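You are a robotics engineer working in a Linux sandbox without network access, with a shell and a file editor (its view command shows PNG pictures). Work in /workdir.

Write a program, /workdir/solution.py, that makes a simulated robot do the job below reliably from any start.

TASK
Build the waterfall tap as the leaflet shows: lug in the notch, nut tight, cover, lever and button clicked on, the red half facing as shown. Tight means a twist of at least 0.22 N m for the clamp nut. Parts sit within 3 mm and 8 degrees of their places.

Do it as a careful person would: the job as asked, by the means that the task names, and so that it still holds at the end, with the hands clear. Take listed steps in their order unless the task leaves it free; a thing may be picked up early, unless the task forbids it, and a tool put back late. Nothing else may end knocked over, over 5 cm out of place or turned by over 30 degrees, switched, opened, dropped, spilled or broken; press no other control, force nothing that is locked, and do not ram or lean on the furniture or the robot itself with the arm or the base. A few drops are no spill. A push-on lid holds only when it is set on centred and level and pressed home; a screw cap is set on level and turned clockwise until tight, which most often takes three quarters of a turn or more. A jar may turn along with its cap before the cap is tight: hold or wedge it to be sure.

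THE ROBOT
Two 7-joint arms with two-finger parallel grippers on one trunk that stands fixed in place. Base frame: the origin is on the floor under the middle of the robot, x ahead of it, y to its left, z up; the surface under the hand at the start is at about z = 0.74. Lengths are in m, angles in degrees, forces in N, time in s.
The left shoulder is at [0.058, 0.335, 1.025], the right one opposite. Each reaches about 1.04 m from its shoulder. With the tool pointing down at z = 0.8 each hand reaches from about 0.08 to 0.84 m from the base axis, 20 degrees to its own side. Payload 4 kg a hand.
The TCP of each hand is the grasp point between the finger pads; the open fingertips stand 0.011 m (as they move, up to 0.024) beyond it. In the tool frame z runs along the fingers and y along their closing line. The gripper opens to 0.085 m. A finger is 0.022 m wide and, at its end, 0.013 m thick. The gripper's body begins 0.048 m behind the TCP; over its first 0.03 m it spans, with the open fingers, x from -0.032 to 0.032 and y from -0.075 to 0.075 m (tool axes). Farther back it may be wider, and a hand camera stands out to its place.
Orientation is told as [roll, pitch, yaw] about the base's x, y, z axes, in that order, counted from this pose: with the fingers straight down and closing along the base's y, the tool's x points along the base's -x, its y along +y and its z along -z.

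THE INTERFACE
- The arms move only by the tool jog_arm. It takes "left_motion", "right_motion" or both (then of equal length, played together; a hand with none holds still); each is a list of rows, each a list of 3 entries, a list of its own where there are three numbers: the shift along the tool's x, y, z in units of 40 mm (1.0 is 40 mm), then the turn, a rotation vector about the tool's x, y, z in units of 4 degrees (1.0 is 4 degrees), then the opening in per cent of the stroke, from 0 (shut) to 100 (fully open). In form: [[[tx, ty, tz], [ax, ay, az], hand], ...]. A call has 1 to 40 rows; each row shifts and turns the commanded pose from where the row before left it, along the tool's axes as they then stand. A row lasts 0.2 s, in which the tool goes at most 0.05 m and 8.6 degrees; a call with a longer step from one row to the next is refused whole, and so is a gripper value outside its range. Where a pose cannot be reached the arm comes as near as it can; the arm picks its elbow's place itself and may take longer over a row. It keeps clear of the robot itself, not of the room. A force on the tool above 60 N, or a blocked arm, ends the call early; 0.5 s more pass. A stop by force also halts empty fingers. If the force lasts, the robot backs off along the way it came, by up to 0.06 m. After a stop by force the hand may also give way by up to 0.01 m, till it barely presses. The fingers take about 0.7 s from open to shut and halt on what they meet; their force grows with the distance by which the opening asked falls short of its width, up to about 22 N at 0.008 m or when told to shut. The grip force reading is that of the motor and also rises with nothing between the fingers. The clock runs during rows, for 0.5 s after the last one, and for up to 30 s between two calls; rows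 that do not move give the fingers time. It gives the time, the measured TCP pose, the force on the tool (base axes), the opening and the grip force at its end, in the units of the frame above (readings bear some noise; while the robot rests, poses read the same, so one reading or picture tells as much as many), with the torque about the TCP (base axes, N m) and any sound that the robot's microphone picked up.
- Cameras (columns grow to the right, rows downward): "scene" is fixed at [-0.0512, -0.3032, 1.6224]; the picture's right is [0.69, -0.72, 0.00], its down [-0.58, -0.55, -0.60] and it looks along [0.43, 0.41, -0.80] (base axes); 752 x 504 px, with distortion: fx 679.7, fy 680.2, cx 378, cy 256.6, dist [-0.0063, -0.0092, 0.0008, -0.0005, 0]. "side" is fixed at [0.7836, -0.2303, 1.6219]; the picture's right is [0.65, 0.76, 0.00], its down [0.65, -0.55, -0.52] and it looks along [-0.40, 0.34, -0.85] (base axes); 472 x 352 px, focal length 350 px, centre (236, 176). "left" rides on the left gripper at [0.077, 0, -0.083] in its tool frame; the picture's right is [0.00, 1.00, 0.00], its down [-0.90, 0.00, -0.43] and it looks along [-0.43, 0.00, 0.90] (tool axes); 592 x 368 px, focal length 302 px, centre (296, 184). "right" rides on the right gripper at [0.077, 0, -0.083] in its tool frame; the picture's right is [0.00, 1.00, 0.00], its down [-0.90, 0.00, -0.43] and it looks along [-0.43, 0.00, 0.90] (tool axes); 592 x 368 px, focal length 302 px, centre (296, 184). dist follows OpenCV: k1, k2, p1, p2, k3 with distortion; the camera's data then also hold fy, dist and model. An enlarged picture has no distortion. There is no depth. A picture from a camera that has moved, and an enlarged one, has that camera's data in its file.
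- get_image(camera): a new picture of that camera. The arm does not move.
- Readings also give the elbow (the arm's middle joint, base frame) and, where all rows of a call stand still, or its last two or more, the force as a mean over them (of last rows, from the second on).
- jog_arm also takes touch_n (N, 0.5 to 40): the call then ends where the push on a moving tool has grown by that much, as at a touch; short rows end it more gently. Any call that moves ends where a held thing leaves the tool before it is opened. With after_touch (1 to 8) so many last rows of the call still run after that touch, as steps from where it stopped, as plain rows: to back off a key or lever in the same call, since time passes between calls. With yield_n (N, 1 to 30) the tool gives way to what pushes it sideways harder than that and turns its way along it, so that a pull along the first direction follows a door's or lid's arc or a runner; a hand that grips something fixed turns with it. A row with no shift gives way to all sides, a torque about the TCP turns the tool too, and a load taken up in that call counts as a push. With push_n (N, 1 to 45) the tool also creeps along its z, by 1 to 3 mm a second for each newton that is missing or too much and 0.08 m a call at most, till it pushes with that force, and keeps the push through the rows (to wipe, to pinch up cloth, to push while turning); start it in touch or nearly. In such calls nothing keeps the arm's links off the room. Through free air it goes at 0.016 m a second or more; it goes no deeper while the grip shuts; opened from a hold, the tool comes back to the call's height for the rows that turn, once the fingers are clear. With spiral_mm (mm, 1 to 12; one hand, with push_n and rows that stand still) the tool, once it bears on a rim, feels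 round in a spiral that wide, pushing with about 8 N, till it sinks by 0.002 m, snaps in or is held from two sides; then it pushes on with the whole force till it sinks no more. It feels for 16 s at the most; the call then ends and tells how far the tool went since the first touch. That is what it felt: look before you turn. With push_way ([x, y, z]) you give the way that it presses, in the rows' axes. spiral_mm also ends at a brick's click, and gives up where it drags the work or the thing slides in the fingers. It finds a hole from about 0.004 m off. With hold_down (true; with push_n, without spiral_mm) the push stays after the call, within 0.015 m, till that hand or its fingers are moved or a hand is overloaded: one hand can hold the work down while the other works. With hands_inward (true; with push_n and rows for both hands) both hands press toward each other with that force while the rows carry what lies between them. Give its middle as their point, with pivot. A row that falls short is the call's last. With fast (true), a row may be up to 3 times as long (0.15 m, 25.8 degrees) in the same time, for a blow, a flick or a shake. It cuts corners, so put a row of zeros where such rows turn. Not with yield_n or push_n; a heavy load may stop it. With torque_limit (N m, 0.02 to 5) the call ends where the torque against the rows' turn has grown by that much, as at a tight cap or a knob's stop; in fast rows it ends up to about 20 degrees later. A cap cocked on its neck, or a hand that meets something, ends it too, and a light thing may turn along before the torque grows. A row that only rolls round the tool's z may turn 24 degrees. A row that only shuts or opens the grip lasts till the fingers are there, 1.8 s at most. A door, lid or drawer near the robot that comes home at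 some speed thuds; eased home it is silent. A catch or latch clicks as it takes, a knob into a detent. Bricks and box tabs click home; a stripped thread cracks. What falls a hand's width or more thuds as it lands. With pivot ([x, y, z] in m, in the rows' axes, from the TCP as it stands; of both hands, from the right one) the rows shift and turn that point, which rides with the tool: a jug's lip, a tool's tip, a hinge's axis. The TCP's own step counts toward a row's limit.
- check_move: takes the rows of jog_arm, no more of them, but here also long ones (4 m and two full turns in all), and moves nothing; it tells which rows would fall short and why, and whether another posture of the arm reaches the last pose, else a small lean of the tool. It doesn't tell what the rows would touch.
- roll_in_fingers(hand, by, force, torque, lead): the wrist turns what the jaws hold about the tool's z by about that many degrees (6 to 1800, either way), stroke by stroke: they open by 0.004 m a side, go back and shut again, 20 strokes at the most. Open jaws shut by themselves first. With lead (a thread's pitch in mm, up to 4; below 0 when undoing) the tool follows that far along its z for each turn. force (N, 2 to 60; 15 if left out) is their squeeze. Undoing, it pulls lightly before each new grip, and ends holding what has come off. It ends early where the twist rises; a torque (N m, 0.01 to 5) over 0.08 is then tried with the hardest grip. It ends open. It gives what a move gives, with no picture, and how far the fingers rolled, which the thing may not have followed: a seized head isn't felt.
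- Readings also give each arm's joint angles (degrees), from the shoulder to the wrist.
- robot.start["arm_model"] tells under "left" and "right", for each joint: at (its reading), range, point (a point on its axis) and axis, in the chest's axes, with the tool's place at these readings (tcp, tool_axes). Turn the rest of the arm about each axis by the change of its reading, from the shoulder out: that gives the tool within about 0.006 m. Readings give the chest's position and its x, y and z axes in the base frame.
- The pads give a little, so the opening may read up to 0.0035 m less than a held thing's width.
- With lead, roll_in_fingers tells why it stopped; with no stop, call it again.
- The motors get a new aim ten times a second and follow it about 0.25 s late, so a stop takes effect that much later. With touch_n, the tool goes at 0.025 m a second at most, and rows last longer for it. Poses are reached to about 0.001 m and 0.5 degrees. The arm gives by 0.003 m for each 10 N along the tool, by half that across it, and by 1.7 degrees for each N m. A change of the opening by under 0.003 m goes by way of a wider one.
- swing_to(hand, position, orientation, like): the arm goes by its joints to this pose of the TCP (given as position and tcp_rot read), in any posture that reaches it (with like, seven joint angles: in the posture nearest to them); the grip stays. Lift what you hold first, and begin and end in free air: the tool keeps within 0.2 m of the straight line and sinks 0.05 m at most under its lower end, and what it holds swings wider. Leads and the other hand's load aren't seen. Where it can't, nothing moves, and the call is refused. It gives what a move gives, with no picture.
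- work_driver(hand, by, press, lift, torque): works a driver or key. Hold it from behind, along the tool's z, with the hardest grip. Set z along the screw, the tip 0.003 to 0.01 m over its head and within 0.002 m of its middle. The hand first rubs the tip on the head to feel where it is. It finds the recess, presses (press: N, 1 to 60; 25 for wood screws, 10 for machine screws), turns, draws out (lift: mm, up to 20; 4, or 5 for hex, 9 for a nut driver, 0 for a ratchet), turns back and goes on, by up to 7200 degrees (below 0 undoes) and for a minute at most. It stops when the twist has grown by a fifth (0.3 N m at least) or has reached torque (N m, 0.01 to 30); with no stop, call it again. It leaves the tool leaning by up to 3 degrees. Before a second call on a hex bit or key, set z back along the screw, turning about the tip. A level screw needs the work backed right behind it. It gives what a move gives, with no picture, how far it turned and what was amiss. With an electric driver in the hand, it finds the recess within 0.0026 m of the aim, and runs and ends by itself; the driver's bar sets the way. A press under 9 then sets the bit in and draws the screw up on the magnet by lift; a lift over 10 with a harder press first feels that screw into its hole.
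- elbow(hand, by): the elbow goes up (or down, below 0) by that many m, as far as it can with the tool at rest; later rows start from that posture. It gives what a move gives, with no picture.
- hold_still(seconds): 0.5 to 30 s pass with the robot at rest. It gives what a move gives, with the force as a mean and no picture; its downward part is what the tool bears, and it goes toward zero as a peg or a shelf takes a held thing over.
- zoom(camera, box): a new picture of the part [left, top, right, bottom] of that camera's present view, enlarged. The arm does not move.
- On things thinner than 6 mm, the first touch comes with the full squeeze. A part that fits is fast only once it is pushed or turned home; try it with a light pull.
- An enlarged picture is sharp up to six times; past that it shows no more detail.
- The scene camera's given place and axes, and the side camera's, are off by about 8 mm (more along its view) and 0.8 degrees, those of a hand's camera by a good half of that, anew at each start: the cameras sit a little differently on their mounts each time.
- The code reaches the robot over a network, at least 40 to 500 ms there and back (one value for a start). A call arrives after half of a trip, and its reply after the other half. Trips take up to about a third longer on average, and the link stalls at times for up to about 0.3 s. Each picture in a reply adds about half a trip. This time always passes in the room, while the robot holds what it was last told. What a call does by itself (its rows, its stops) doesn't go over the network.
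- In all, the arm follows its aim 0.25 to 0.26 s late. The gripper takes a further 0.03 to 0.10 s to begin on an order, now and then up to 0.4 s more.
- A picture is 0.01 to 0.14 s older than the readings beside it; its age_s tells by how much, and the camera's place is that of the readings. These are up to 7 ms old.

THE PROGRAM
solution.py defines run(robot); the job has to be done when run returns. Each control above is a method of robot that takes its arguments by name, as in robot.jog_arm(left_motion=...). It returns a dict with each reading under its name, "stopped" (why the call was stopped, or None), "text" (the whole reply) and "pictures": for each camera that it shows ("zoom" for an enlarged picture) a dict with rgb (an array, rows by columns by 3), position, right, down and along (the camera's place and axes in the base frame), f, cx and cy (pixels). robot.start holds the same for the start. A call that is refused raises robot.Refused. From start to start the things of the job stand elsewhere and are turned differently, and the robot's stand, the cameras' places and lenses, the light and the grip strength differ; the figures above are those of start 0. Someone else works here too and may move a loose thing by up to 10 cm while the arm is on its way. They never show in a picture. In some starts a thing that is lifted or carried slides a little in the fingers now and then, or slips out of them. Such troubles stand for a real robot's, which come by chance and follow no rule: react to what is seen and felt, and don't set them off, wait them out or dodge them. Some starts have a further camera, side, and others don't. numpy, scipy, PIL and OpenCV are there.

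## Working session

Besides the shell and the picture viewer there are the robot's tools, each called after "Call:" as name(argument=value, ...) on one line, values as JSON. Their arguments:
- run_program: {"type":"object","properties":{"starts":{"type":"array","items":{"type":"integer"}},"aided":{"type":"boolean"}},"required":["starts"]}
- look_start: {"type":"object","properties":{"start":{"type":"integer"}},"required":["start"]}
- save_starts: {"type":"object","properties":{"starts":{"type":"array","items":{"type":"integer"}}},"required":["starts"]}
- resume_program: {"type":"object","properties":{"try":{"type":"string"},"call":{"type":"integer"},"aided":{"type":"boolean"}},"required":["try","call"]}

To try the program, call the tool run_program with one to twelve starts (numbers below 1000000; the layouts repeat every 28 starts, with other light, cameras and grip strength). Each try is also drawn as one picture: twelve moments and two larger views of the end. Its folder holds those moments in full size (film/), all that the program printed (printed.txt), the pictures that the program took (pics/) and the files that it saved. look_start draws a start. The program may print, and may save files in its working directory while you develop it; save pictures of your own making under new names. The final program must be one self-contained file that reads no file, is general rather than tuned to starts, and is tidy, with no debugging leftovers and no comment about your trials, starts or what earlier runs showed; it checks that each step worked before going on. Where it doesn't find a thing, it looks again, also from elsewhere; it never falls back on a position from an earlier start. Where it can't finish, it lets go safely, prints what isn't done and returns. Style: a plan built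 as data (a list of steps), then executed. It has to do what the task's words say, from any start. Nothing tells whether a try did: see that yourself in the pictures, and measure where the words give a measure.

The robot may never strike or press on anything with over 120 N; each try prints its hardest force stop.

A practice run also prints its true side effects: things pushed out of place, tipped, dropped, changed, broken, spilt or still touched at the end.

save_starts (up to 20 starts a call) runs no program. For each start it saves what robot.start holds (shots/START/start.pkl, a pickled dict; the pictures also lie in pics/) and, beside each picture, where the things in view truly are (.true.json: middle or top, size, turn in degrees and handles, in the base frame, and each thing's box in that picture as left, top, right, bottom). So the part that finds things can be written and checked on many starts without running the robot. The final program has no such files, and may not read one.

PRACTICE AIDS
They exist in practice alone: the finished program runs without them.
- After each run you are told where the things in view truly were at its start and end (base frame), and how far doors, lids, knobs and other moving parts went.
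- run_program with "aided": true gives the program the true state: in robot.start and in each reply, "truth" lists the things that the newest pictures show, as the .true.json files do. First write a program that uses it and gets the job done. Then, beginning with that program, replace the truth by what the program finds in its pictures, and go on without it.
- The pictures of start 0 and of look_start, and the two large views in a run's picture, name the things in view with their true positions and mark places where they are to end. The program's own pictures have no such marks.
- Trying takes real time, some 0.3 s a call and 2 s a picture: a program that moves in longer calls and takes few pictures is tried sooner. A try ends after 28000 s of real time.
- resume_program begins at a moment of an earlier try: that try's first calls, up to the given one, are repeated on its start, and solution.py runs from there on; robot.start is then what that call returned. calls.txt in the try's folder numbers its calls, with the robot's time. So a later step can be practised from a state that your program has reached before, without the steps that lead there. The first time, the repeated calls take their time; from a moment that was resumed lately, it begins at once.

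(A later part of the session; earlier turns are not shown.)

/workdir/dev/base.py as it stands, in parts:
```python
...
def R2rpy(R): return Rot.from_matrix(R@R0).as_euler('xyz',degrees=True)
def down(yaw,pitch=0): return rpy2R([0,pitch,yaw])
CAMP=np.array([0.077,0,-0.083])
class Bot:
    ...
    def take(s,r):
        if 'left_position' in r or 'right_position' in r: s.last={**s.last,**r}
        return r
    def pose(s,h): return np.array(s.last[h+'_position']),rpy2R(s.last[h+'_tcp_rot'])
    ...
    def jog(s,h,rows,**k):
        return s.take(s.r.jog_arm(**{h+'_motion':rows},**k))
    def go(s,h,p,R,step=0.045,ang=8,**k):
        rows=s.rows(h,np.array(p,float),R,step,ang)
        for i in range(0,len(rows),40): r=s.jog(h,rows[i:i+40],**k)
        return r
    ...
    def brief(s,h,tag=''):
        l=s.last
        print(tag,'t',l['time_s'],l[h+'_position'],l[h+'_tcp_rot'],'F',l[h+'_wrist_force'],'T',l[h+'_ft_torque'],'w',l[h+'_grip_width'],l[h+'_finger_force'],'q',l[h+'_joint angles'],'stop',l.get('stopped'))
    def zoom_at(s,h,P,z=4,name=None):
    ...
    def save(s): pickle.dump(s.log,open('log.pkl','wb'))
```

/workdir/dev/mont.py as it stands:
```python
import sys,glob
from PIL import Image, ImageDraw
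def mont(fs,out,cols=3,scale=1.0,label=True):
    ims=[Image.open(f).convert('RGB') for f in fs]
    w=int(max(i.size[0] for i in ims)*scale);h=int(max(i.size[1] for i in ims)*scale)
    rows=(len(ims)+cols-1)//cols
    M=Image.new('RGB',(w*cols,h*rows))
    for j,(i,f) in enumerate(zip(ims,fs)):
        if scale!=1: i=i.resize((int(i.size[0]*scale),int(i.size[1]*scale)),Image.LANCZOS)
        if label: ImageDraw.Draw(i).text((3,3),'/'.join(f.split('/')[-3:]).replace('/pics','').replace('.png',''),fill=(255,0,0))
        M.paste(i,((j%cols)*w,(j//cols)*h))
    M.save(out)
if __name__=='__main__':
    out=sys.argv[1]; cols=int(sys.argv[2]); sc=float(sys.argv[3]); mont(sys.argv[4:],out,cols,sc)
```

```bash
cd /workdir; cat dev/base.py > solution.py; cat >> solution.py <<'E'
def run(robot):
    b=Bot(robot)
    T={t['name']:t for t in robot.start['truth']}
    h='left'
    r=b.go('right',[0.35,-0.4,1.07],down(0))
    tap=np.array([0.462,0.012,0.76])
    b.go(h,[0.465,0.035,1.0],down(0))
    for k in range(8):
        b.jog(h,[[[0,0,0.05],[0,0,0],100]]); b.brief(h,'dn')
        b.jog(h,[[[0,0,-0.05],[0,0,0],100]]); b.brief(h,'up')
    def view(P,yaw,tilt,dist,zs,name):
        R=down(yaw,25.5-tilt) if False else down(yaw,-(tilt-25.5))
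        ax=R@np.array([-0.4306,0,0.9026])
        p=np.array(P)-ax*dist-R@CAMP
        cur=R2rpy(b.pose(h)[1])[2]
        b.go(h,p,R); b.brief(h,name)
        for Q,z in zs: b.zoom_at(h,Q,z,name)
    for yaw,tilt in [(0,0),(-60,25),(0,25),(0,45),(50,25),(100,25),(100,45),(150,25),(200,20),(250,25),(150,5),(60,5)]:
        view(tap,yaw,tilt,0.33,[(tap,2.2),(tap+[0,0,0.07],5),(tap+[-0.075,0,0.05],5)],'tap')
    b.save()
E
```

```text
(no output)
```

Call:
run_program(starts=[0], aided=true)

```text
start 0: the program ran to its end; ended at 72 s after 66 calls; force stops 0; side effects: none; picture: runs/006_start0/film.png
truly, at the start (base frame, m): flow comb middle [0.295, 0.2, 0.753], turned 92.0 degrees; tap cartridge middle [0.467, 0.247, 0.775], turned -143.0 degrees; pop-up rod middle [0.356, 0.142, 0.79], turned -96.0 degrees; clamp nut middle [0.461, 0.133, 0.748], turned 142.0 degrees; dome cover middle [0.345, -0.045, 0.753], turned -2.0 degrees; mixer lever middle [0.366, -0.18, 0.752], turned -74.0 degrees; red and blue index button middle [0.589, -0.237, 0.747], turned 7.0 degrees; rod stand middle [0.356, 0.143, 0.756], turned -96.0 degrees; leaflet middle [0.719, 0.07, 0.873], turned -96.0 degrees
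truly, at the end (base frame, m): flow comb middle [0.295, 0.2, 0.753], turned 92.0 degrees; tap cartridge middle [0.467, 0.247, 0.775], turned -143.0 degrees; pop-up rod middle [0.356, 0.142, 0.79], turned -96.0 degrees; clamp nut middle [0.461, 0.133, 0.748], turned 142.0 degrees; dome cover middle [0.345, -0.045, 0.753], turned -2.0 degrees; mixer lever middle [0.366, -0.18, 0.752], turned -74.0 degrees; red and blue index button middle [0.589, -0.237, 0.747], turned 7.0 degrees; rod stand middle [0.356, 0.143, 0.756], turned -96.0 degrees; leaflet middle [0.719, 0.07, 0.873], turned -96.0 degrees
1, 76.8, 29.8, 79.8, 120.5] stop None
up t 20.0 [0.4636, 0.0341, 0.9999] [0.0, 0.0, -0.1] F [-0.3, -0.1, 0.8] T [-0.01, 0.02, 0.02] w 0.0853 0.1 q [7.5, 37.7, -53.1, 76.7, 29.8, 79.9, 120.4] stop None
dn t 21.1 [0.4637, 0.0343, 0.9983] [0.0, 0.0, 0.0] F [0.2, -0.1, -0.4] T [0.01, -0.01, -0.03] w 0.0853 0.0 q [7.5, 37.8, -53.0, 76.8, 29.8, 79.7, 120.3] stop None
up t 22.1 [0.4645, 0.0334, 1.0004] [0.0, 0.0, -0.1] F [1.1, 0.5, 0.2] T [0.01, 0.03, -0.01] w 0.0853 0.0 q [7.6, 37.8, -53.0, 76.3, 29.8, 80.1, 120.4] stop None
tap t 23.8 [0.4969, 0.0151, 0.9823] [-0.3, 25.4, -0.1] F [-0.5, 0.3, -0.8] T [0.0, 0.0, 0.0] w 0.0853 0.0 q [15.6, 59.7, -50.6, 38.7, 23.0, 110.4, 131.5] stop None
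tap t 28.4 [0.4278, 0.0636, 0.9751] [0.2, 0.9, -60.3] F [-0.5, -0.3, -0.5] T [0.0, -0.01, -0.03] w 0.0853 0.0 q [-2.6, 41.3, -69.7, 88.1, 39.2, 79.1, 169.6] stop None
tap t 32.5 [0.4013, 0.0152, 0.9749] [-0.1, 0.4, 0.5] F [0.5, 0.5, 0.4] T [-0.04, 0.05, 0.0] w 0.0853 0.0 q [10.4, 34.5, -53.2, 86.9, 27.9, 72.9, 112.4] stop None
tap t 35.7 [0.329, 0.0124, 0.9426] [-0.4, -19.4, 0.1] F [-1.1, -0.3, -0.6] T [0.02, -0.01, 0.0] w 0.0853 0.1 q [29.7, 20.5, -41.9, 112.2, 41.3, 52.2, 85.1] stop None
tap t 39.8 [0.419, -0.0371, 0.973] [0.3, 0.3, 49.9] F [-0.3, -0.9, 0.1] T [0.0, 0.01, 0.01] w 0.0853 0.0 q [26.0, 35.4, -34.2, 77.0, 19.4, 73.7, 69.4] stop None
tap t 43.9 [0.475, -0.0513, 0.9759] [0.3, 0.4, 100.0] F [0.4, -0.5, -0.3] T [0.06, 0.01, 0.0] w 0.0853 0.1 q [31.8, 39.5, -20.9, 65.1, 12.9, 77.5, 29.0] stop None
tap t 47.7 [0.4855, -0.1179, 0.9438] [-0.1, -18.6, 100.2] F [-0.3, 0.2, -0.5] T [-0.02, 0.0, 0.01] w 0.0853 0.1 q [50.1, 70.1, -12.1, 7.7, 21.6, 118.4, 31.5] stop None
tap t 51.8 [0.5134, -0.0189, 0.9744] [-0.1, 0.7, 149.7] F [-0.6, -0.2, -0.4] T [0.0, 0.01, -0.01] w 0.0853 0.1 q [32.0, 39.2, -11.2, 64.1, 7.4, 76.7, -12.0] stop None
tap t 55.9 [0.5061, 0.0265, 0.9802] [0.0, 5.4, -159.9] F [0.3, 0.7, -0.4] T [-0.01, 0.0, -0.03] w 0.0853 0.0 q [38.0, 31.9, 2.2, 75.3, 3.6, 69.8, -57.4] stop None
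tap t 60.0 [0.4821, 0.0725, 0.9739] [0.0, 0.5, -109.8] F [-0.7, -0.2, -0.2] T [-0.03, -0.05, 0.0] w 0.0853 0.0 q [39.7, 28.6, 12.9, 82.5, -6.0, 69.7, -96.4] stop None
tap t 65.2 [0.4502, 0.0186, 0.9855] [-0.2, 20.6, 149.7] F [0.6, -0.4, -0.3] T [0.0, -0.01, -0.01] w 0.0853 0.0 q [33.6, 16.7, -9.3, 102.7, 10.7, 41.1, -18.6] stop None
tap t 70.2 [0.4689, 0.025, 0.985] [0.3, 20.8, 60.2] F [1.5, 0.3, -0.3] T [-0.02, 0.0, 0.01] w 0.0853 0.0 q [1.6, 36.8, -40.2, 78.8, 2.2, 69.7, 83.8] stop None
```

```bash
cd /workdir; cut -c1-75 runs/006_start0/printed.txt; fs=($(ls runs/006_start0/pics/*zoom.png)); python3 dev/mont.py v/a.png 3 1 $(for i in 0 3 6 9 12 15 18 21 24 27 30 33; do echo ${fs[$i]}; done)
```

```text
dn t 5.8 [0.4632, 0.0351, 0.9993] [0.0, 0.0, 0.0] F [0.3, 0.0, 0.0] T [-0.0
up t 6.9 [0.4647, 0.0348, 1.0004] [0.0, 0.0, 0.0] F [-0.4, 0.0, -0.3] T [0.
dn t 8.1 [0.4646, 0.035, 0.9982] [0.0, 0.0, 0.0] F [-0.7, 0.1, -1.1] T [0.0
up t 9.1 [0.4646, 0.0347, 0.9996] [0.0, 0.0, 0.0] F [0.3, -0.2, -0.1] T [0.
dn t 10.2 [0.4641, 0.0359, 0.9972] [0.0, 0.0, 0.0] F [0.8, 0.0, -0.2] T [-0
up t 11.3 [0.4638, 0.0357, 0.9998] [0.0, 0.0, -0.1] F [-0.5, -0.2, 0.6] T [
dn t 12.4 [0.4639, 0.0357, 0.9973] [0.0, 0.0, 0.0] F [-0.7, -0.4, -0.1] T [
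up t 13.4 [0.4646, 0.035, 0.999] [0.0, 0.0, -0.1] F [-0.4, 0.2, 0.2] T [0.0
dn t 14.5 [0.4645, 0.0351, 0.9978] [0.0, 0.0, 0.0] F [-0.9, 0.5, -0.6] T [0
up t 15.7 [0.4645, 0.0351, 0.9999] [0.0, 0.0, 0.0] F [0.1, 0.7, 0.1] T [-0.
dn t 16.7 [0.4645, 0.0351, 0.9983] [0.0, 0.0, 0.0] F [0.1, 0.3, -0.3] T [-0
up t 17.8 [0.4641, 0.0348, 1.0006] [0.0, 0.0, 0.0] F [-0.4, 0.3, 0.1] T [0.
dn t 18.9 [0.4644, 0.035, 0.9983] [0.0, 0.0, 0.0] F [1.0, -0.6, -0.4] T [0.
up t 20.0 [0.4636, 0.0341, 0.9999] [0.0, 0.0, -0.1] F [-0.3, -0.1, 0.8] T [
dn t 21.1 [0.4637, 0.0343, 0.9983] [0.0, 0.0, 0.0] F [0.2, -0.1, -0.4] T [0
up t 22.1 [0.4645, 0.0334, 1.0004] [0.0, 0.0, -0.1] F [1.1, 0.5, 0.2] T [0.
tap t 23.8 [0.4969, 0.0151, 0.9823] [-0.3, 25.4, -0.1] F [-0.5, 0.3, -0.8] 
tap t 28.4 [0.4278, 0.0636, 0.9751] [0.2, 0.9, -60.3] F [-0.5, -0.3, -0.5] 
tap t 32.5 [0.4013, 0.0152, 0.9749] [-0.1, 0.4, 0.5] F [0.5, 0.5, 0.4] T [-
tap t 35.7 [0.329, 0.0124, 0.9426] [-0.4, -19.4, 0.1] F [-1.1, -0.3, -0.6] 
tap t 39.8 [0.419, -0.0371, 0.973] [0.3, 0.3, 49.9] F [-0.3, -0.9, 0.1] T [
tap t 43.9 [0.475, -0.0513, 0.9759] [0.3, 0.4, 100.0] F [0.4, -0.5, -0.3] T
tap t 47.7 [0.4855, -0.1179, 0.9438] [-0.1, -18.6, 100.2] F [-0.3, 0.2, -0.
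tap t 51.8 [0.5134, -0.0189, 0.9744] [-0.1, 0.7, 149.7] F [-0.6, -0.2, -0.4
tap t 55.9 [0.5061, 0.0265, 0.9802] [0.0, 5.4, -159.9] F [0.3, 0.7, -0.4] T
tap t 60.0 [0.4821, 0.0725, 0.9739] [0.0, 0.5, -109.8] F [-0.7, -0.2, -0.2]
tap t 65.2 [0.4502, 0.0186, 0.9855] [-0.2, 20.6, 149.7] F [0.6, -0.4, -0.3]
tap t 70.2 [0.4689, 0.025, 0.985] [0.3, 20.8, 60.2] F [1.5, 0.3, -0.3] T [-
```

View /workdir/v/a.png

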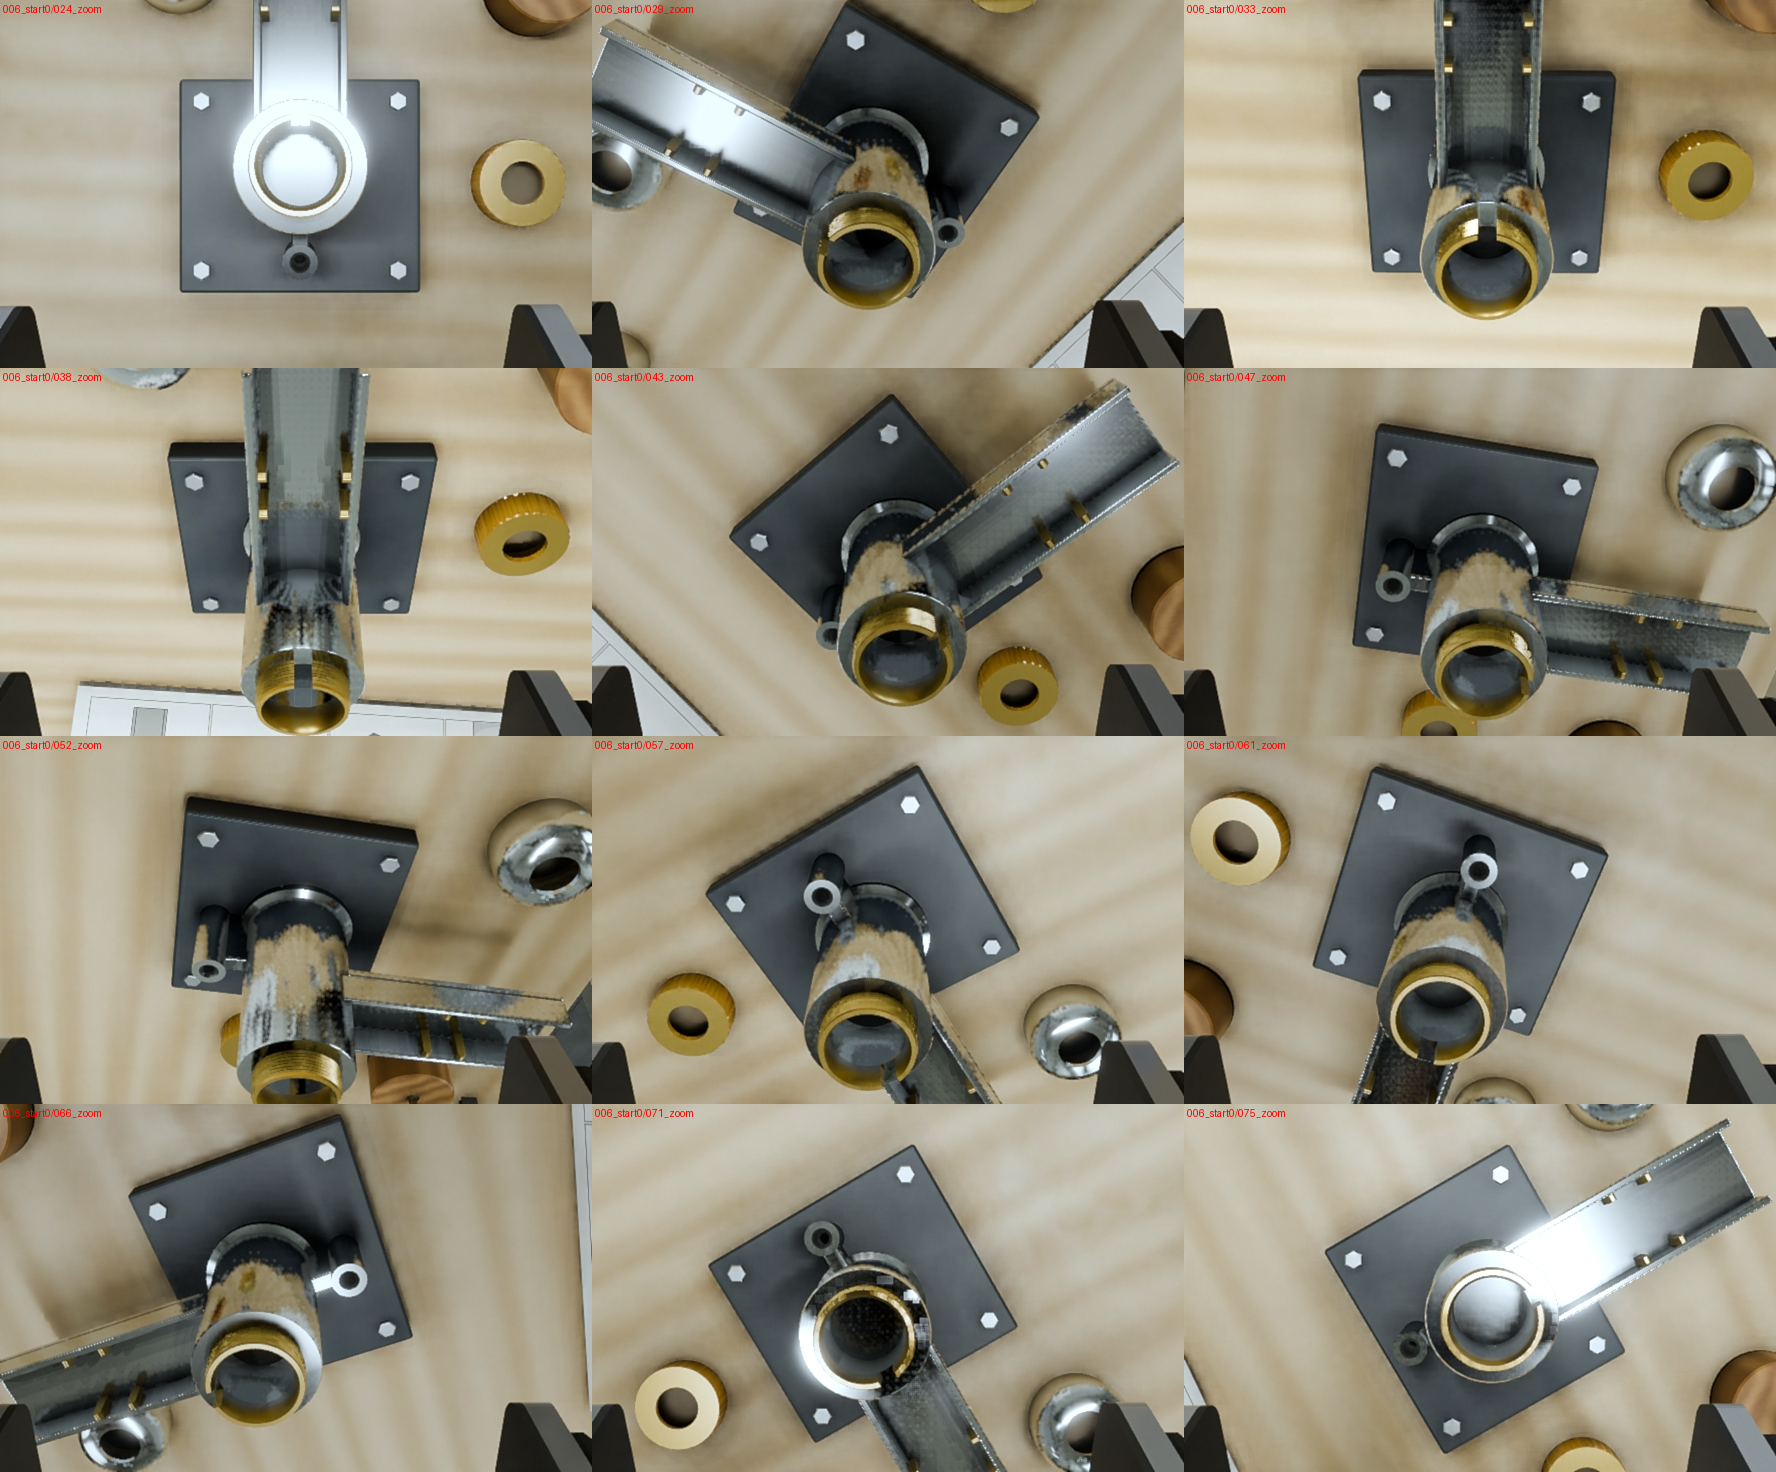

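```bash
cd /workdir; cat > dev/ba0.py <<'E'
import numpy as np, cv2, pickle, glob, json
from scipy.optimize import least_squares
from scipy.spatial.transform import Rotation as Rot
def load(run):
    log=pickle.load(open(f'{run}/log.pkl','rb'))
    fs=sorted(glob.glob(f'{run}/pics/*zoom.png'))
    assert len(fs)==len(log),(len(fs),len(log))
    for l,f in zip(log,fs):
        l['pic']['rgb']=cv2.imread(f)[:,:,::-1].copy(); l['file']=f
    return log
def cam(pic,cal):
    A=np.array([pic['right'],pic['down'],pic['along']],float).T
    U,_,V=np.linalg.svd(A); A=U@V
    return np.array(pic['position'])+A@cal[:3], A@Rot.from_rotvec(cal[3:6]).as_matrix()
def proj(pic,cal,P):
    c,A=cam(pic,cal); q=(np.atleast_2d(P)-c)@A
    f=pic['f']*(1+(cal[6] if len(cal)>6 else 0))
    return np.c_[pic['cx']+f*q[:,0]/q[:,2],pic['cy']+f*q[:,1]/q[:,2]]
def back(pic,cal,uv,z):
    c,A=cam(pic,cal); uv=np.atleast_2d(uv); f=pic['f']*(1+(cal[6] if len(cal)>6 else 0))
    d=np.c_[(uv[:,0]-pic['cx'])/f,(uv[:,1]-pic['cy'])/f,np.ones(len(uv))]@A.T
    return c+d*((z-c[2])/d[:,2])[:,None]
if __name__=='__main__':
    log=load('runs/006_start0')
    cal=np.zeros(6)
    views=log[0::3]
    B=back(views[0]['pic'],cal,[[201,101],[398,101],[398,270],[201,270]],0.752)
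    print(B)
    obs=[]
    for i,l in enumerate(views):
        pic=l['pic']; g=cv2.cvtColor(pic['rgb'],cv2.COLOR_RGB2GRAY).astype(np.float32)
        for j,uv in enumerate(proj(pic,cal,B)):
            u,v=np.round(uv).astype(int); r=30
            if u<r or v<r or u>592-r or v>368-r: continue
            w=g[v-r:v+r,u-r:u+r]
            best=None
            for th in (110,130,150,170):
                n,lab,st,ce=cv2.connectedComponentsWithStats((w>th).astype(np.uint8))
                for k in range(1,n):
                    x,y,ww,hh,a=st[k]
                    if x==0 or y==0 or x+ww==2*r or y+hh==2*r or a<130 or a>380 or a/(ww*hh)<0.62 or max(ww,hh)/min(ww,hh)>1.35: continue
                    best=(k,lab,th)
                if best:break
            if best:
                k,lab,th=best
                hi=np.median(w[lab==k]); lo=np.median(w[(cv2.dilate((lab==k).astype(np.uint8),np.ones((9,9)))>0)&(cv2.dilate((lab==k).astype(np.uint8),np.ones((5,5)))==0)])
                m=np.clip((w-lo)/(hi-lo)*2-0.7,0,1)*(cv2.dilate((lab==k).astype(np.uint8),np.ones((5,5)))>0)
                yy,xx=np.mgrid[:2*r,:2*r]
                obs.append((i,j,np.array([(m*xx).sum()/m.sum()+u-r,(m*yy).sum()/m.sum()+v-r])))
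    print(len(obs))
    for nf in (6,7):
      for off in (0,0.5):
        def res(x):
            c=x[12:]; Bq=x[:12].reshape(4,3)
            return np.concatenate([proj(views[i]['pic'],c,Bq[j])[0]-uv-off for i,j,uv in obs])
        s=least_squares(res,np.r_[B.ravel(),np.zeros(nf)],loss='soft_l1',f_scale=0.5,x_scale=1e-3)
        print(np.round(s.x[:12].reshape(4,3),4)); print('cal mm',s.x[12:15]*1e3,'deg',np.degrees(s.x[15:18]),s.x[18:], 'rms',np.sqrt(np.mean(s.fun**2)))
    for (i,j,uv),r in zip(obs,s.fun.reshape(-1,2)): print(i,j,np.round(r,2),end='; ')
    np.save('dev/cal0.npy',s.x)
E
python3 dev/ba0.py; cat runs/006_start0/pics/024_zoom.json
```

```text
[[ 0.41969477 -0.03608921  0.752     ]
 [ 0.41960339  0.06434287  0.752     ]
 [ 0.50573541  0.06449122  0.752     ]
 [ 0.50592414 -0.03599694  0.752     ]]
35
[[ 0.4195 -0.0297  0.7573]
 [ 0.4196  0.0689  0.7574]
 [ 0.5044  0.0688  0.7572]
 [ 0.5043 -0.0298  0.7572]]
cal mm [3.72243325 1.57403753 0.87239473] deg [0.38122283 0.32538062 0.14803092] [] rms 0.2511598941158481
[[ 0.4195 -0.0298  0.7573]
 [ 0.4196  0.0689  0.7574]
 [ 0.5044  0.0689  0.7573]
 [ 0.5044 -0.0298  0.7572]]
cal mm [3.67775918 1.53803213 0.8385437 ] deg [0.41776885 0.29098048 0.13979213] [] rms 0.25041573124491634
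[[ 0.4195 -0.0297  0.7573]
 [ 0.4196  0.0689  0.7574]
 [ 0.5044  0.0688  0.7573]
 [ 0.5043 -0.0298  0.7572]]
cal mm [3.72078496 1.60386385 1.80571792] deg [0.38732666 0.32630849 0.15321503] [-0.00273774] rms 0.2510558193039932
[[ 0.4195 -0.0297  0.7573]
 [ 0.4196  0.0689  0.7574]
 [ 0.5044  0.0688  0.7573]
 [ 0.5043 -0.0298  0.7572]]
cal mm [3.67507946 1.58429134 2.27862452] deg [0.42739323 0.2923074  0.14767351] [-0.0042211] rms 0.250158157567298
0 0 [-0.53 -0.05]; 0 1 [-0.57 -0.06]; 0 2 [-0.4  -0.01]; 0 3 [-0.49 -0.09]; 1 1 [-0.1   0.17]; 1 2 [-0.29  0.25]; 2 0 [ 0.17 -0.15]; 2 1 [ 0.16 -0.  ]; 2 2 [ 0.13 -0.15]; 2 3 [-0.01 -0.26]; 3 0 [-0.1  -0.22]; 3 1 [ 0.09 -0.01]; 3 2 [-0.31 -0.  ]; 3 3 [-0.1  -0.03]; 4 0 [0.03 0.15]; 4 3 [-0.03  0.08]; 5 0 [-0.    0.04]; 5 2 [-0.06  0.14]; 5 3 [0.   0.07]; 6 0 [-0.55  0.2 ]; 6 3 [-0.47  0.14]; 7 0 [-0.1  -0.04]; 7 2 [-0.19  0.04]; 8 0 [0.63 0.02]; 9 1 [ 0.31 -0.19]; 9 2 [ 0.28 -0.34]; 9 3 [ 0.32 -0.14]; 10 0 [ 0.02 -0.14]; 10 1 [0.02 0.05]; 10 2 [0.05 0.  ]; 10 3 [0.11 0.05]; 11 0 [0.66 0.02]; 11 1 [0.34 0.17]; 11 2 [0.56 0.18]; 11 3 [0.55 0.04]; {"position": [0.4629, 0.0154, 1.0904], "right": [-0.0014, 1.0, -0.0038], "down": [1.0, 0.0014, 0.0022], "along": [0.0022, -0.0038, -1.0], "f": 663.6, "cx": 299.3, "cy": 187.3, "age_s": 0.03}
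```

```bash
cd /workdir; fs=($(ls runs/006_start0/pics/*zoom.png)); python3 dev/mont.py v/a.png 3 1 $(for i in 4 10 19 25 31 22 2 5 11 14 20 35; do echo ${fs[$i]}; done)
```

```text
(no output)
```

View /workdir/v/a.png

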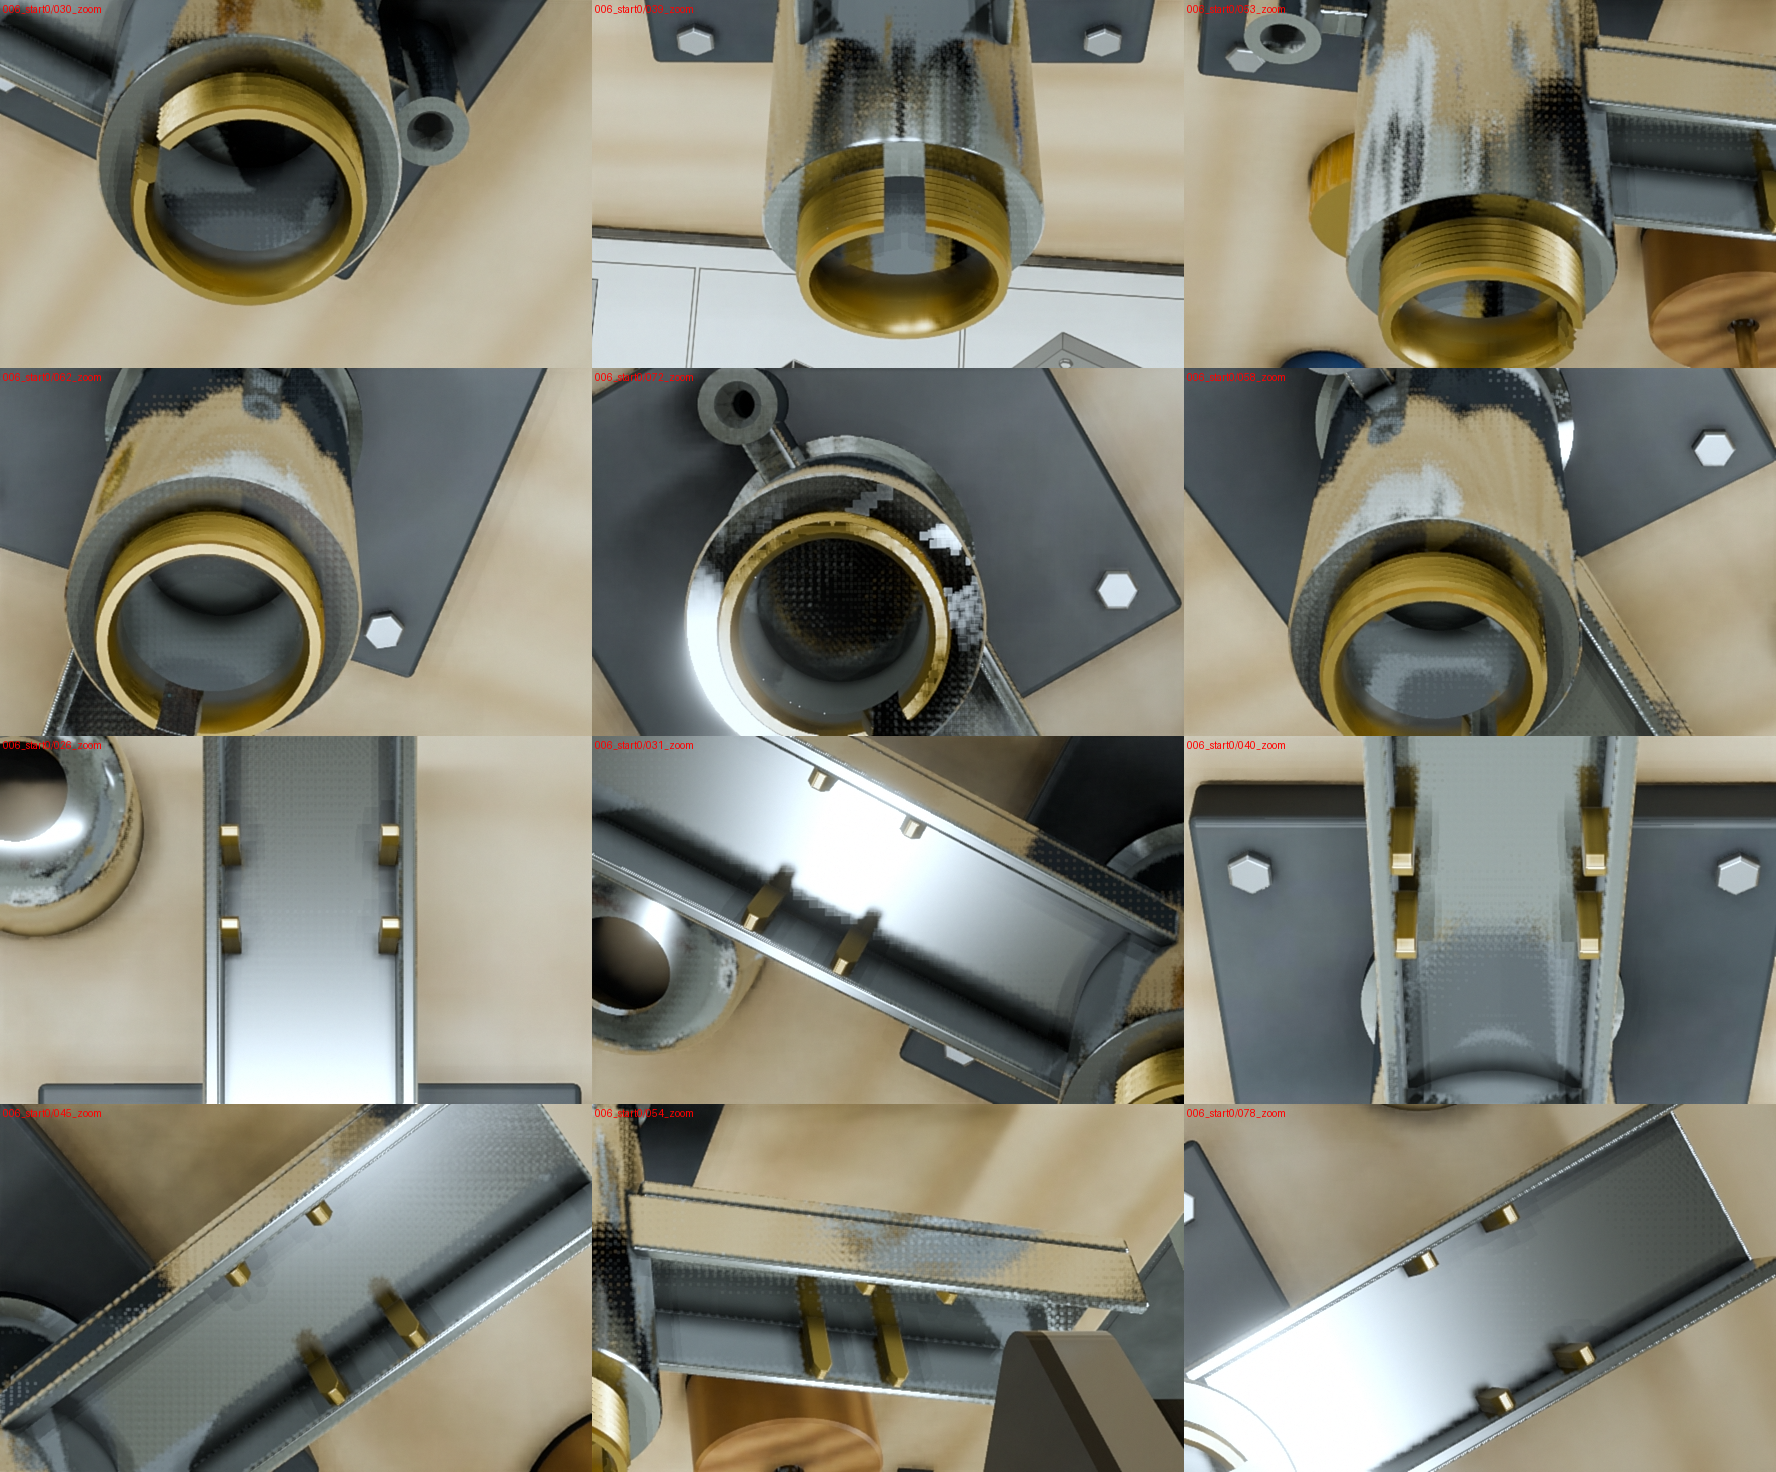

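```bash
cd /workdir; cat > dev/scan.py <<'E'
import sys; sys.path.insert(0,'dev')
from ba0 import *
from scipy.ndimage import map_coordinates, maximum_filter
def grads(pic,s=1.0):
    if 'G' not in pic:
        im=np.sqrt(cv2.GaussianBlur(pic['rgb'].astype(np.float32),(0,0),s))
        pic['G']=(cv2.Sobel(im,cv2.CV_32F,1,0)/8,cv2.Sobel(im,cv2.CV_32F,0,1)/8)
    return pic['G']
def score(pic,cal,P,T):
    uv=proj(pic,cal,P); t=proj(pic,cal,P+T*1e-4)-uv; t/=np.linalg.norm(t,axis=1)[:,None]+1e-12
    gx,gy=grads(pic); u=uv[:,0].astype(np.float32); v=uv[:,1].astype(np.float32)
    ok=(u>1)&(v>1)&(u<gx.shape[1]-2)&(v<gx.shape[0]-2)
    n=len(u); m=int(np.ceil(n/1000))*1000; U=np.resize(u,m).reshape(-1,1000); V=np.resize(v,m).reshape(-1,1000)
    a=cv2.remap(gx,U,V,1).reshape(-1,3)[:n]; b=cv2.remap(gy,U,V,1).reshape(-1,3)[:n]
    gn=np.linalg.norm(a*t[:,1:2]-b*t[:,0:1],axis=1); gt=np.linalg.norm(a*t[:,0:1]+b*t[:,1:2],axis=1)
    return np.tanh(np.clip(gn-gt,0,None)/0.6)*ok
def peaks(S,axes,k=8,size=7):
    idx=np.argwhere(S==maximum_filter(S,size)); idx=sorted(idx,key=lambda i:-S[tuple(i)])[:k]
    for i in idx: print('   ',[round(float(a[j])*1000,2) for a,j in zip(axes,i)],round(float(S[tuple(i)]),3))
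def circles(pics,cal,c,zs,rs,k=8,n=48):
    a=np.arange(n)*2*np.pi/n; Z,R,A=np.meshgrid(zs,rs,a,indexing='ij')
    P=np.c_[c[0]+(R*np.cos(A)).ravel(),c[1]+(R*np.sin(A)).ravel(),Z.ravel()]; T=np.c_[-np.sin(A).ravel(),np.cos(A).ravel(),0*A.ravel()]
    S=sum(score(p,cal,P,T) for p in pics).reshape(Z.shape).mean(2)/len(pics)
    peaks(S,(zs-0.74,rs),k); return S
def lines(pics,cal,o,d,e,ts,zs,es,k=8):
    Z,E,Tt=np.meshgrid(zs,es,ts,indexing='ij')
    P=np.array([o[0],o[1],0])+Tt.ravel()[:,None]*d+E.ravel()[:,None]*e+Z.ravel()[:,None]*[0,0,1]
    S=sum(score(p,cal,P,np.tile(d,(len(P),1))) for p in pics).reshape(Z.shape).mean(2)/len(pics)
    peaks(S,(zs-0.74,es),k); return S
def tri(obs,cal):
    A=np.zeros((3,3));b=np.zeros(3)
    for pic,uv in obs:
        c,_=cam(pic,cal); d=back(pic,cal,uv,0.7)[0]-c; d/=np.linalg.norm(d); M=np.eye(3)-np.outer(d,d); A+=M;b+=M@c
    P=np.linalg.solve(A,b); return P,[np.round(proj(p,cal,P)[0]-uv,1) for p,uv in obs]
E
cat > dev/m1.py <<'E'
import sys; sys.path.insert(0,'dev')
from scan import *
log=load('runs/006_start0'); cal=np.r_[np.array([3.722,1.574,0.872])/1e3,np.radians([0.381,0.325,0.148])]
pics=[l['pic'] for l in log]; N={l['file'].split('/')[-1][:3]:l['pic'] for l in log}
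c=np.array([0.46195,0.01955])
print('body circles'); circles(pics[1::3]+pics[0::3],cal,c,np.arange(0.745,0.87,0.00025),np.arange(0.01,0.035,0.0001),12)
print('plate x edges'); X=np.array([1.,0,0]);Y=np.array([0,1.,0])
lines(pics[0::3],cal,c,Y,X,np.linspace(-0.055,0.055,30),np.arange(0.735,0.765,0.00025),np.r_[np.arange(-0.06,-0.045,0.0001),np.arange(0.045,0.06,0.0001)],6)
print('plate y edges');lines(pics[0::3],cal,c,X,Y,np.linspace(-0.045,0.045,30),np.arange(0.735,0.765,0.00025),np.r_[np.arange(-0.07,-0.05,0.0001),np.arange(0.05,0.07,0.0001)],6)
print('spout');lines(pics[0::3]+pics[2::3],cal,c,X,Y,np.linspace(-0.11,-0.04,30),np.arange(0.78,0.84,0.00025),np.arange(-0.025,0.025,0.0001),12)
print('spout end');lines(pics[0::3]+pics[2::3],cal,c,Y,X,np.linspace(-0.015,0.015,10),np.arange(0.78,0.84,0.00025),np.arange(-0.14,-0.1,0.0001),4)
C=np.r_[c,0.74]
def T(name,*o): 
    P,r=tri([(N[k],np.array(uv,float)) for k,uv in o],cal); print(name,np.round((P-C)*1e3,1),r)
T('rib1',('026',(230,831-736)),('031',(752-592,922-736)),('040',(1402-1184,866-736)))
T('rib2',('026',(230,923-736)),('031',(841-592,966-736)),('040',(1405-1184,948-736)))
T('rib3',('026',(390,831-736)),('031',(820-592,778-736)),('040',(1594-1184,866-736)),('045',(417,1339-1104)))
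T('rib4',('026',(390,923-736)),('031',(912-592,825-736)),('040',(1590-1184,948-736)),('045',(338,1396-1104)))
T('guide',('030',(432,130)),('053',(1282-1184,38)),('072',(737-592,405-368)))
T('notchL',('039',(884-592,233)),('030',(162,181)))
T('notchR',('039',(926-592,233)),('030',(170,149)))
T('spout tip top',('029',(601-592,33)),('043',(1128-592,392-368)))
E
python3 dev/m1.py
```

```text
body circles
    [105.75, 18.9] 0.399
    [103.75, 18.2] 0.378
    [109.75, 18.6] 0.375
    [107.75, 19.7] 0.373
    [110.5, 18.1] 0.372
    [101.25, 18.9] 0.368
    [107.25, 17.7] 0.368
    [111.0, 18.6] 0.368
    [112.0, 17.6] 0.364
    [109.0, 19.5] 0.362
    [100.25, 19.5] 0.356
    [111.25, 16.9] 0.355
plate x edges
    [14.75, 53.7] 0.838
    [9.25, 55.3] 0.777
    [15.25, 52.5] 0.757
    [2.0, 55.3] 0.692
    [-0.75, 55.7] 0.684
    [3.0, 54.6] 0.679
plate y edges
    [14.5, -60.4] 0.869
    [14.25, -60.9] 0.852
    [9.75, -62.0] 0.839
    [14.75, 60.6] 0.823
    [5.5, -62.1] 0.805
    [11.0, 61.9] 0.781
spout
    [75.5, -19.5] 0.663
    [75.5, -16.1] 0.66
    [75.25, 19.7] 0.601
    [76.25, 19.0] 0.593
    [76.0, 16.4] 0.537
    [77.0, 17.1] 0.537
    [75.5, 17.1] 0.531
    [74.25, -17.0] 0.526
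    [59.75, -18.0] 0.52
    [62.5, -19.2] 0.519
    [67.0, 16.1] 0.509
    [60.25, 18.5] 0.506
spout end
    [62.25, -129.0] 0.295
    [61.0, -129.9] 0.255
    [57.0, -130.7] 0.208
    [55.0, -131.6] 0.156
rib1 [-89.6 -14.5  75.3] [array([-1.6, -0. ]), array([ 0.1, -1.5]), array([0.5, 0.9])]
rib2 [-72.8 -14.6  75. ] [array([-1.8,  0.1]), array([-0.1, -1.7]), array([0.6, 1.1])]
rib3 [-89.7  15.   75.3] [array([-0.4, -0.5]), array([0.1, 0.2]), array([2.3, 0.9]), array([-0.8, -1.5])]
rib4 [-72.9  15.2  75.1] [array([ 0.5, -0.6]), array([-0.1, -0.2]), array([1.2, 1.2]), array([-1.2, -1.5])]
guide [34.6  0.3 51.9] [array([-2.1, -0.4]), array([-0.3,  0.3]), array([-1.3, -1.1])]
notchL [-20.6  -3.  114.2] [array([ 1.1, -0.9]), array([-0.1,  1.4])]
notchR [-22.7   3.7 115.7] [array([-0.,  0.]), array([ 0., -0.])]
spout tip top [-137.4    0.5   32.5] [array([4.9, 2.9]), array([ 5. , -2.5])]
```

```bash
cd /workdir; cat > dev/m1.py <<'E'
import sys; sys.path.insert(0,'dev')
from scan import *
log=load('runs/006_start0'); cal=np.r_[np.array([3.722,1.574,0.872])/1e3,np.radians([0.381,0.325,0.148])]
pics=[l['pic'] for l in log]; N={l['file'].split('/')[-1][:3]:l['pic'] for l in log}
c=np.array([0.46195,0.01955])
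for dx in np.arange(-0.007,0.0,0.001):
    print(dx); circles(pics[1::3],cal,c+[dx,0.0001],np.arange(0.835,0.86,0.00025),np.arange(0.013,0.029,0.0001),2)
print('body circles'); circles(pics[1::3]+pics[0::3],cal,c+[-0.004,0.0001],np.arange(0.745,0.87,0.00025),np.arange(0.01,0.035,0.0001),14)
X=np.array([1.,0,0]);Y=np.array([0,1.,0])
lines(pics[0::3],cal,c,Y,X,np.linspace(-0.055,0.055,30),np.arange(0.735,0.765,0.00025),np.r_[np.arange(-0.06,-0.045,0.0001)],6)
for dx in np.arange(0.033,0.037,0.0005):
    print(dx); circles(pics[1::3]+pics[0::3],cal,c+[dx,0.0001],np.arange(0.785,0.8,0.00025),np.arange(0.002,0.01,0.0001),3)
E
python3 dev/m1.py
```

```text
-0.007
    [115.75, 16.2] 0.761
    [115.5, 18.1] 0.655
-0.006
    [115.25, 16.2] 0.556
    [114.25, 18.4] 0.536
-0.005
    [115.25, 16.7] 0.526
    [115.25, 17.2] 0.518
-0.004
    [113.75, 16.7] 0.495
    [112.0, 16.6] 0.481
-0.003
    [109.25, 16.5] 0.414
    [113.0, 16.2] 0.41
-0.002
    [115.25, 13.8] 0.386
    [108.75, 17.0] 0.383
-0.001
    [106.25, 19.3] 0.367
    [102.75, 19.9] 0.363
body circles
    [113.75, 16.7] 0.561
    [112.0, 16.6] 0.54
    [112.0, 18.3] 0.474
    [106.0, 16.5] 0.467
    [112.5, 14.4] 0.455
    [104.25, 22.0] 0.431
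    [105.75, 22.4] 0.431
    [115.75, 13.7] 0.427
    [109.75, 13.1] 0.422
    [102.5, 21.3] 0.417
    [101.0, 19.5] 0.415
    [104.5, 19.2] 0.412
    [102.0, 19.1] 0.412
    [108.5, 14.8] 0.412
    [13.75, -54.0] 0.529
    [10.0, -55.0] 0.495
    [6.5, -55.6] 0.403
    [-4.75, -57.7] 0.234
    [-4.75, -53.8] 0.218
    [25.0, -48.5] 0.204
0.033
    [51.75, 3.4] 0.444
    [51.25, 6.5] 0.384
    [52.5, 8.8] 0.309
0.0335
    [51.75, 3.8] 0.525
    [52.5, 7.9] 0.36
    [52.75, 8.3] 0.359
0.034
    [52.25, 4.3] 0.579
    [52.5, 7.9] 0.487
    [46.75, 2.1] 0.337
0.0345
    [52.25, 4.6] 0.643
    [52.5, 7.9] 0.552
    [47.0, 8.0] 0.316
0.035
    [51.75, 4.5] 0.623
    [52.0, 7.9] 0.502
    [47.5, 7.6] 0.324
0.035500000000000004
    [51.5, 4.0] 0.594
    [52.0, 8.0] 0.386
    [46.75, 7.5] 0.308
0.036000000000000004
    [51.25, 3.9] 0.51
    [53.5, 6.1] 0.35
    [47.0, 5.0] 0.338
0.036500000000000005
    [51.5, 3.4] 0.399
    [52.25, 6.1] 0.381
    [49.75, 4.5] 0.378
```

```bash
cd /workdir; cat > dev/m1.py <<'E'
import sys; sys.path.insert(0,'dev')
from scan import *
log=load('runs/006_start0'); cal=np.r_[np.array([3.722,1.574,0.872])/1e3,np.radians([0.381,0.325,0.148])]
pics=[l['pic'] for l in log]; N={l['file'].split('/')[-1][:3]:l['pic'] for l in log}
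c=np.array([0.46195,0.01955])
for dx in np.arange(-0.0085,-0.0064,0.00025):
  for dy in (-0.0002,0.0001,0.0004):
    print(round(dx,5),dy,end=''); circles(pics[1::3],cal,c+[dx,dy],np.arange(0.852,0.86,0.00025),np.arange(0.015,0.017,0.0001),1)
print('body circles'); circles(pics[1::3]+pics[0::3],cal,c+[-0.0073,0.0001],np.arange(0.745,0.87,0.00025),np.arange(0.01,0.035,0.0001),14)
E
python3 dev/m1.py
cat dev/base.py > solution.py; cat >> solution.py <<'E'
def run(robot):
    b=Bot(robot)
    T={t['name']:t for t in robot.start['truth']}
    h='left'
    r=b.go('right',[0.25,-0.5,1.07],down(0))
    def view(P,yaw,tilt,dist,z,name):
        R=down(yaw,-(tilt-25.5))
        ax=R@np.array([-0.4306,0,0.9026])
        p=np.array(P)-ax*dist-R@CAMP
        b.go(h,p,R); b.take(robot.hold_still(seconds=0.5)); 
        b.zoom_at(h,P,z,name)
    for n,z in [('flow comb',6),('tap cartridge',4.5),('pop-up rod',4),('clamp nut',6),('dome cover',5),('mixer lever',3.5),('red and blue index button',6)]:
        if n=='red and blue index button': 
            vs=[(0,25),(-30,35),(30,15),(-45,50)]
        else: vs=[(0,10),(-40,45),(40,30),(120,25),(200,20),(120,25),(0,50)]
        for i,(yaw,tilt) in enumerate(vs):
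            view(T[n]['centre'],yaw,tilt,0.29,z,n)
    b.save()
E
```

```text
-0.0085 -0.0002    [115.5, 17.0] 0.508
-0.0085 0.0001    [115.5, 17.0] 0.496
-0.0085 0.0004    [115.5, 16.9] 0.476
-0.00825 -0.0002    [115.5, 17.0] 0.522
-0.00825 0.0001    [115.5, 17.0] 0.514
-0.00825 0.0004    [115.5, 17.0] 0.503
-0.008 -0.0002    [115.25, 17.0] 0.515
-0.008 0.0001    [115.75, 17.0] 0.503
-0.008 0.0004    [115.5, 17.0] 0.514
-0.00775 -0.0002    [115.5, 15.7] 0.498
-0.00775 0.0001    [116.0, 15.8] 0.517
-0.00775 0.0004    [114.0, 16.4] 0.503
-0.0075 -0.0002    [115.5, 15.9] 0.573
-0.0075 0.0001    [115.75, 16.0] 0.598
-0.0075 0.0004    [115.75, 15.9] 0.554
-0.00725 -0.0002    [115.75, 16.0] 0.66
-0.00725 0.0001    [115.75, 16.2] 0.68
-0.00725 0.0004    [115.5, 16.0] 0.616
-0.007 -0.0002    [115.75, 16.2] 0.736
-0.007 0.0001    [115.75, 16.2] 0.761
-0.007 0.0004    [115.5, 16.1] 0.684
-0.00675 -0.0002    [115.75, 16.2] 0.75
-0.00675 0.0001    [115.75, 16.2] 0.805
-0.00675 0.0004    [115.75, 16.2] 0.701
-0.0065 -0.0002    [115.75, 16.1] 0.701
-0.0065 0.0001    [115.75, 16.2] 0.757
-0.0065 0.0004    [115.5, 16.1] 0.673
body circles
    [115.5, 16.1] 0.752
    [103.5, 24.8] 0.651
    [115.5, 18.2] 0.623
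    [104.25, 18.5] 0.581
    [101.25, 19.2] 0.55
    [110.5, 19.0] 0.491
    [112.0, 19.0] 0.489
    [98.5, 17.9] 0.467
    [95.5, 17.9] 0.43
    [93.5, 17.9] 0.427
    [90.75, 17.9] 0.411
    [81.5, 13.1] 0.398
    [80.25, 12.8] 0.393
    [104.25, 15.0] 0.386
```

Call:
run_program(starts=[0], aided=true)

```text
start 0: the program ran to its end; ended at 237 s after 139 calls; force stops 0; side effects: none; picture: runs/007_start0/film.png
truly, at the start (base frame, m): flow comb middle [0.295, 0.2, 0.753], turned 92.0 degrees; tap cartridge middle [0.467, 0.247, 0.775], turned -143.0 degrees; pop-up rod middle [0.356, 0.142, 0.79], turned -96.0 degrees; clamp nut middle [0.461, 0.133, 0.748], turned 142.0 degrees; dome cover middle [0.345, -0.045, 0.753], turned -2.0 degrees; mixer lever middle [0.366, -0.18, 0.752], turned -74.0 degrees; red and blue index button middle [0.589, -0.237, 0.747], turned 7.0 degrees; rod stand middle [0.356, 0.143, 0.756], turned -96.0 degrees; leaflet middle [0.719, 0.07, 0.873], turned -96.0 degrees
truly, at the end (base frame, m): flow comb middle [0.295, 0.2, 0.753], turned 92.0 degrees; tap cartridge middle [0.467, 0.247, 0.775], turned -143.0 degrees; pop-up rod middle [0.356, 0.142, 0.79], turned -96.0 degrees; clamp nut middle [0.461, 0.133, 0.748], turned 142.0 degrees; dome cover middle [0.345, -0.045, 0.753], turned -2.0 degrees; mixer lever middle [0.366, -0.18, 0.752], turned -74.0 degrees; red and blue index button middle [0.589, -0.237, 0.747], turned 7.0 degrees; leaflet middle [0.719, 0.07, 0.873], turned -96.0 degrees; rod stand middle [0.356, 0.143, 0.756], turned -96.0 degrees; long mosaic tile middle [0.42, -0.725, 0.745], turned 60.0 degrees
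```

```bash
cd /workdir; fs=($(ls runs/007_start0/pics/*zoom.png)); python3 dev/mont.py v/a.png 3 1 $(for i in 1 6 8 9 13 15 20 22 29 36 41 45; do echo ${fs[$i]}; done)
```

```text
(no output)
```

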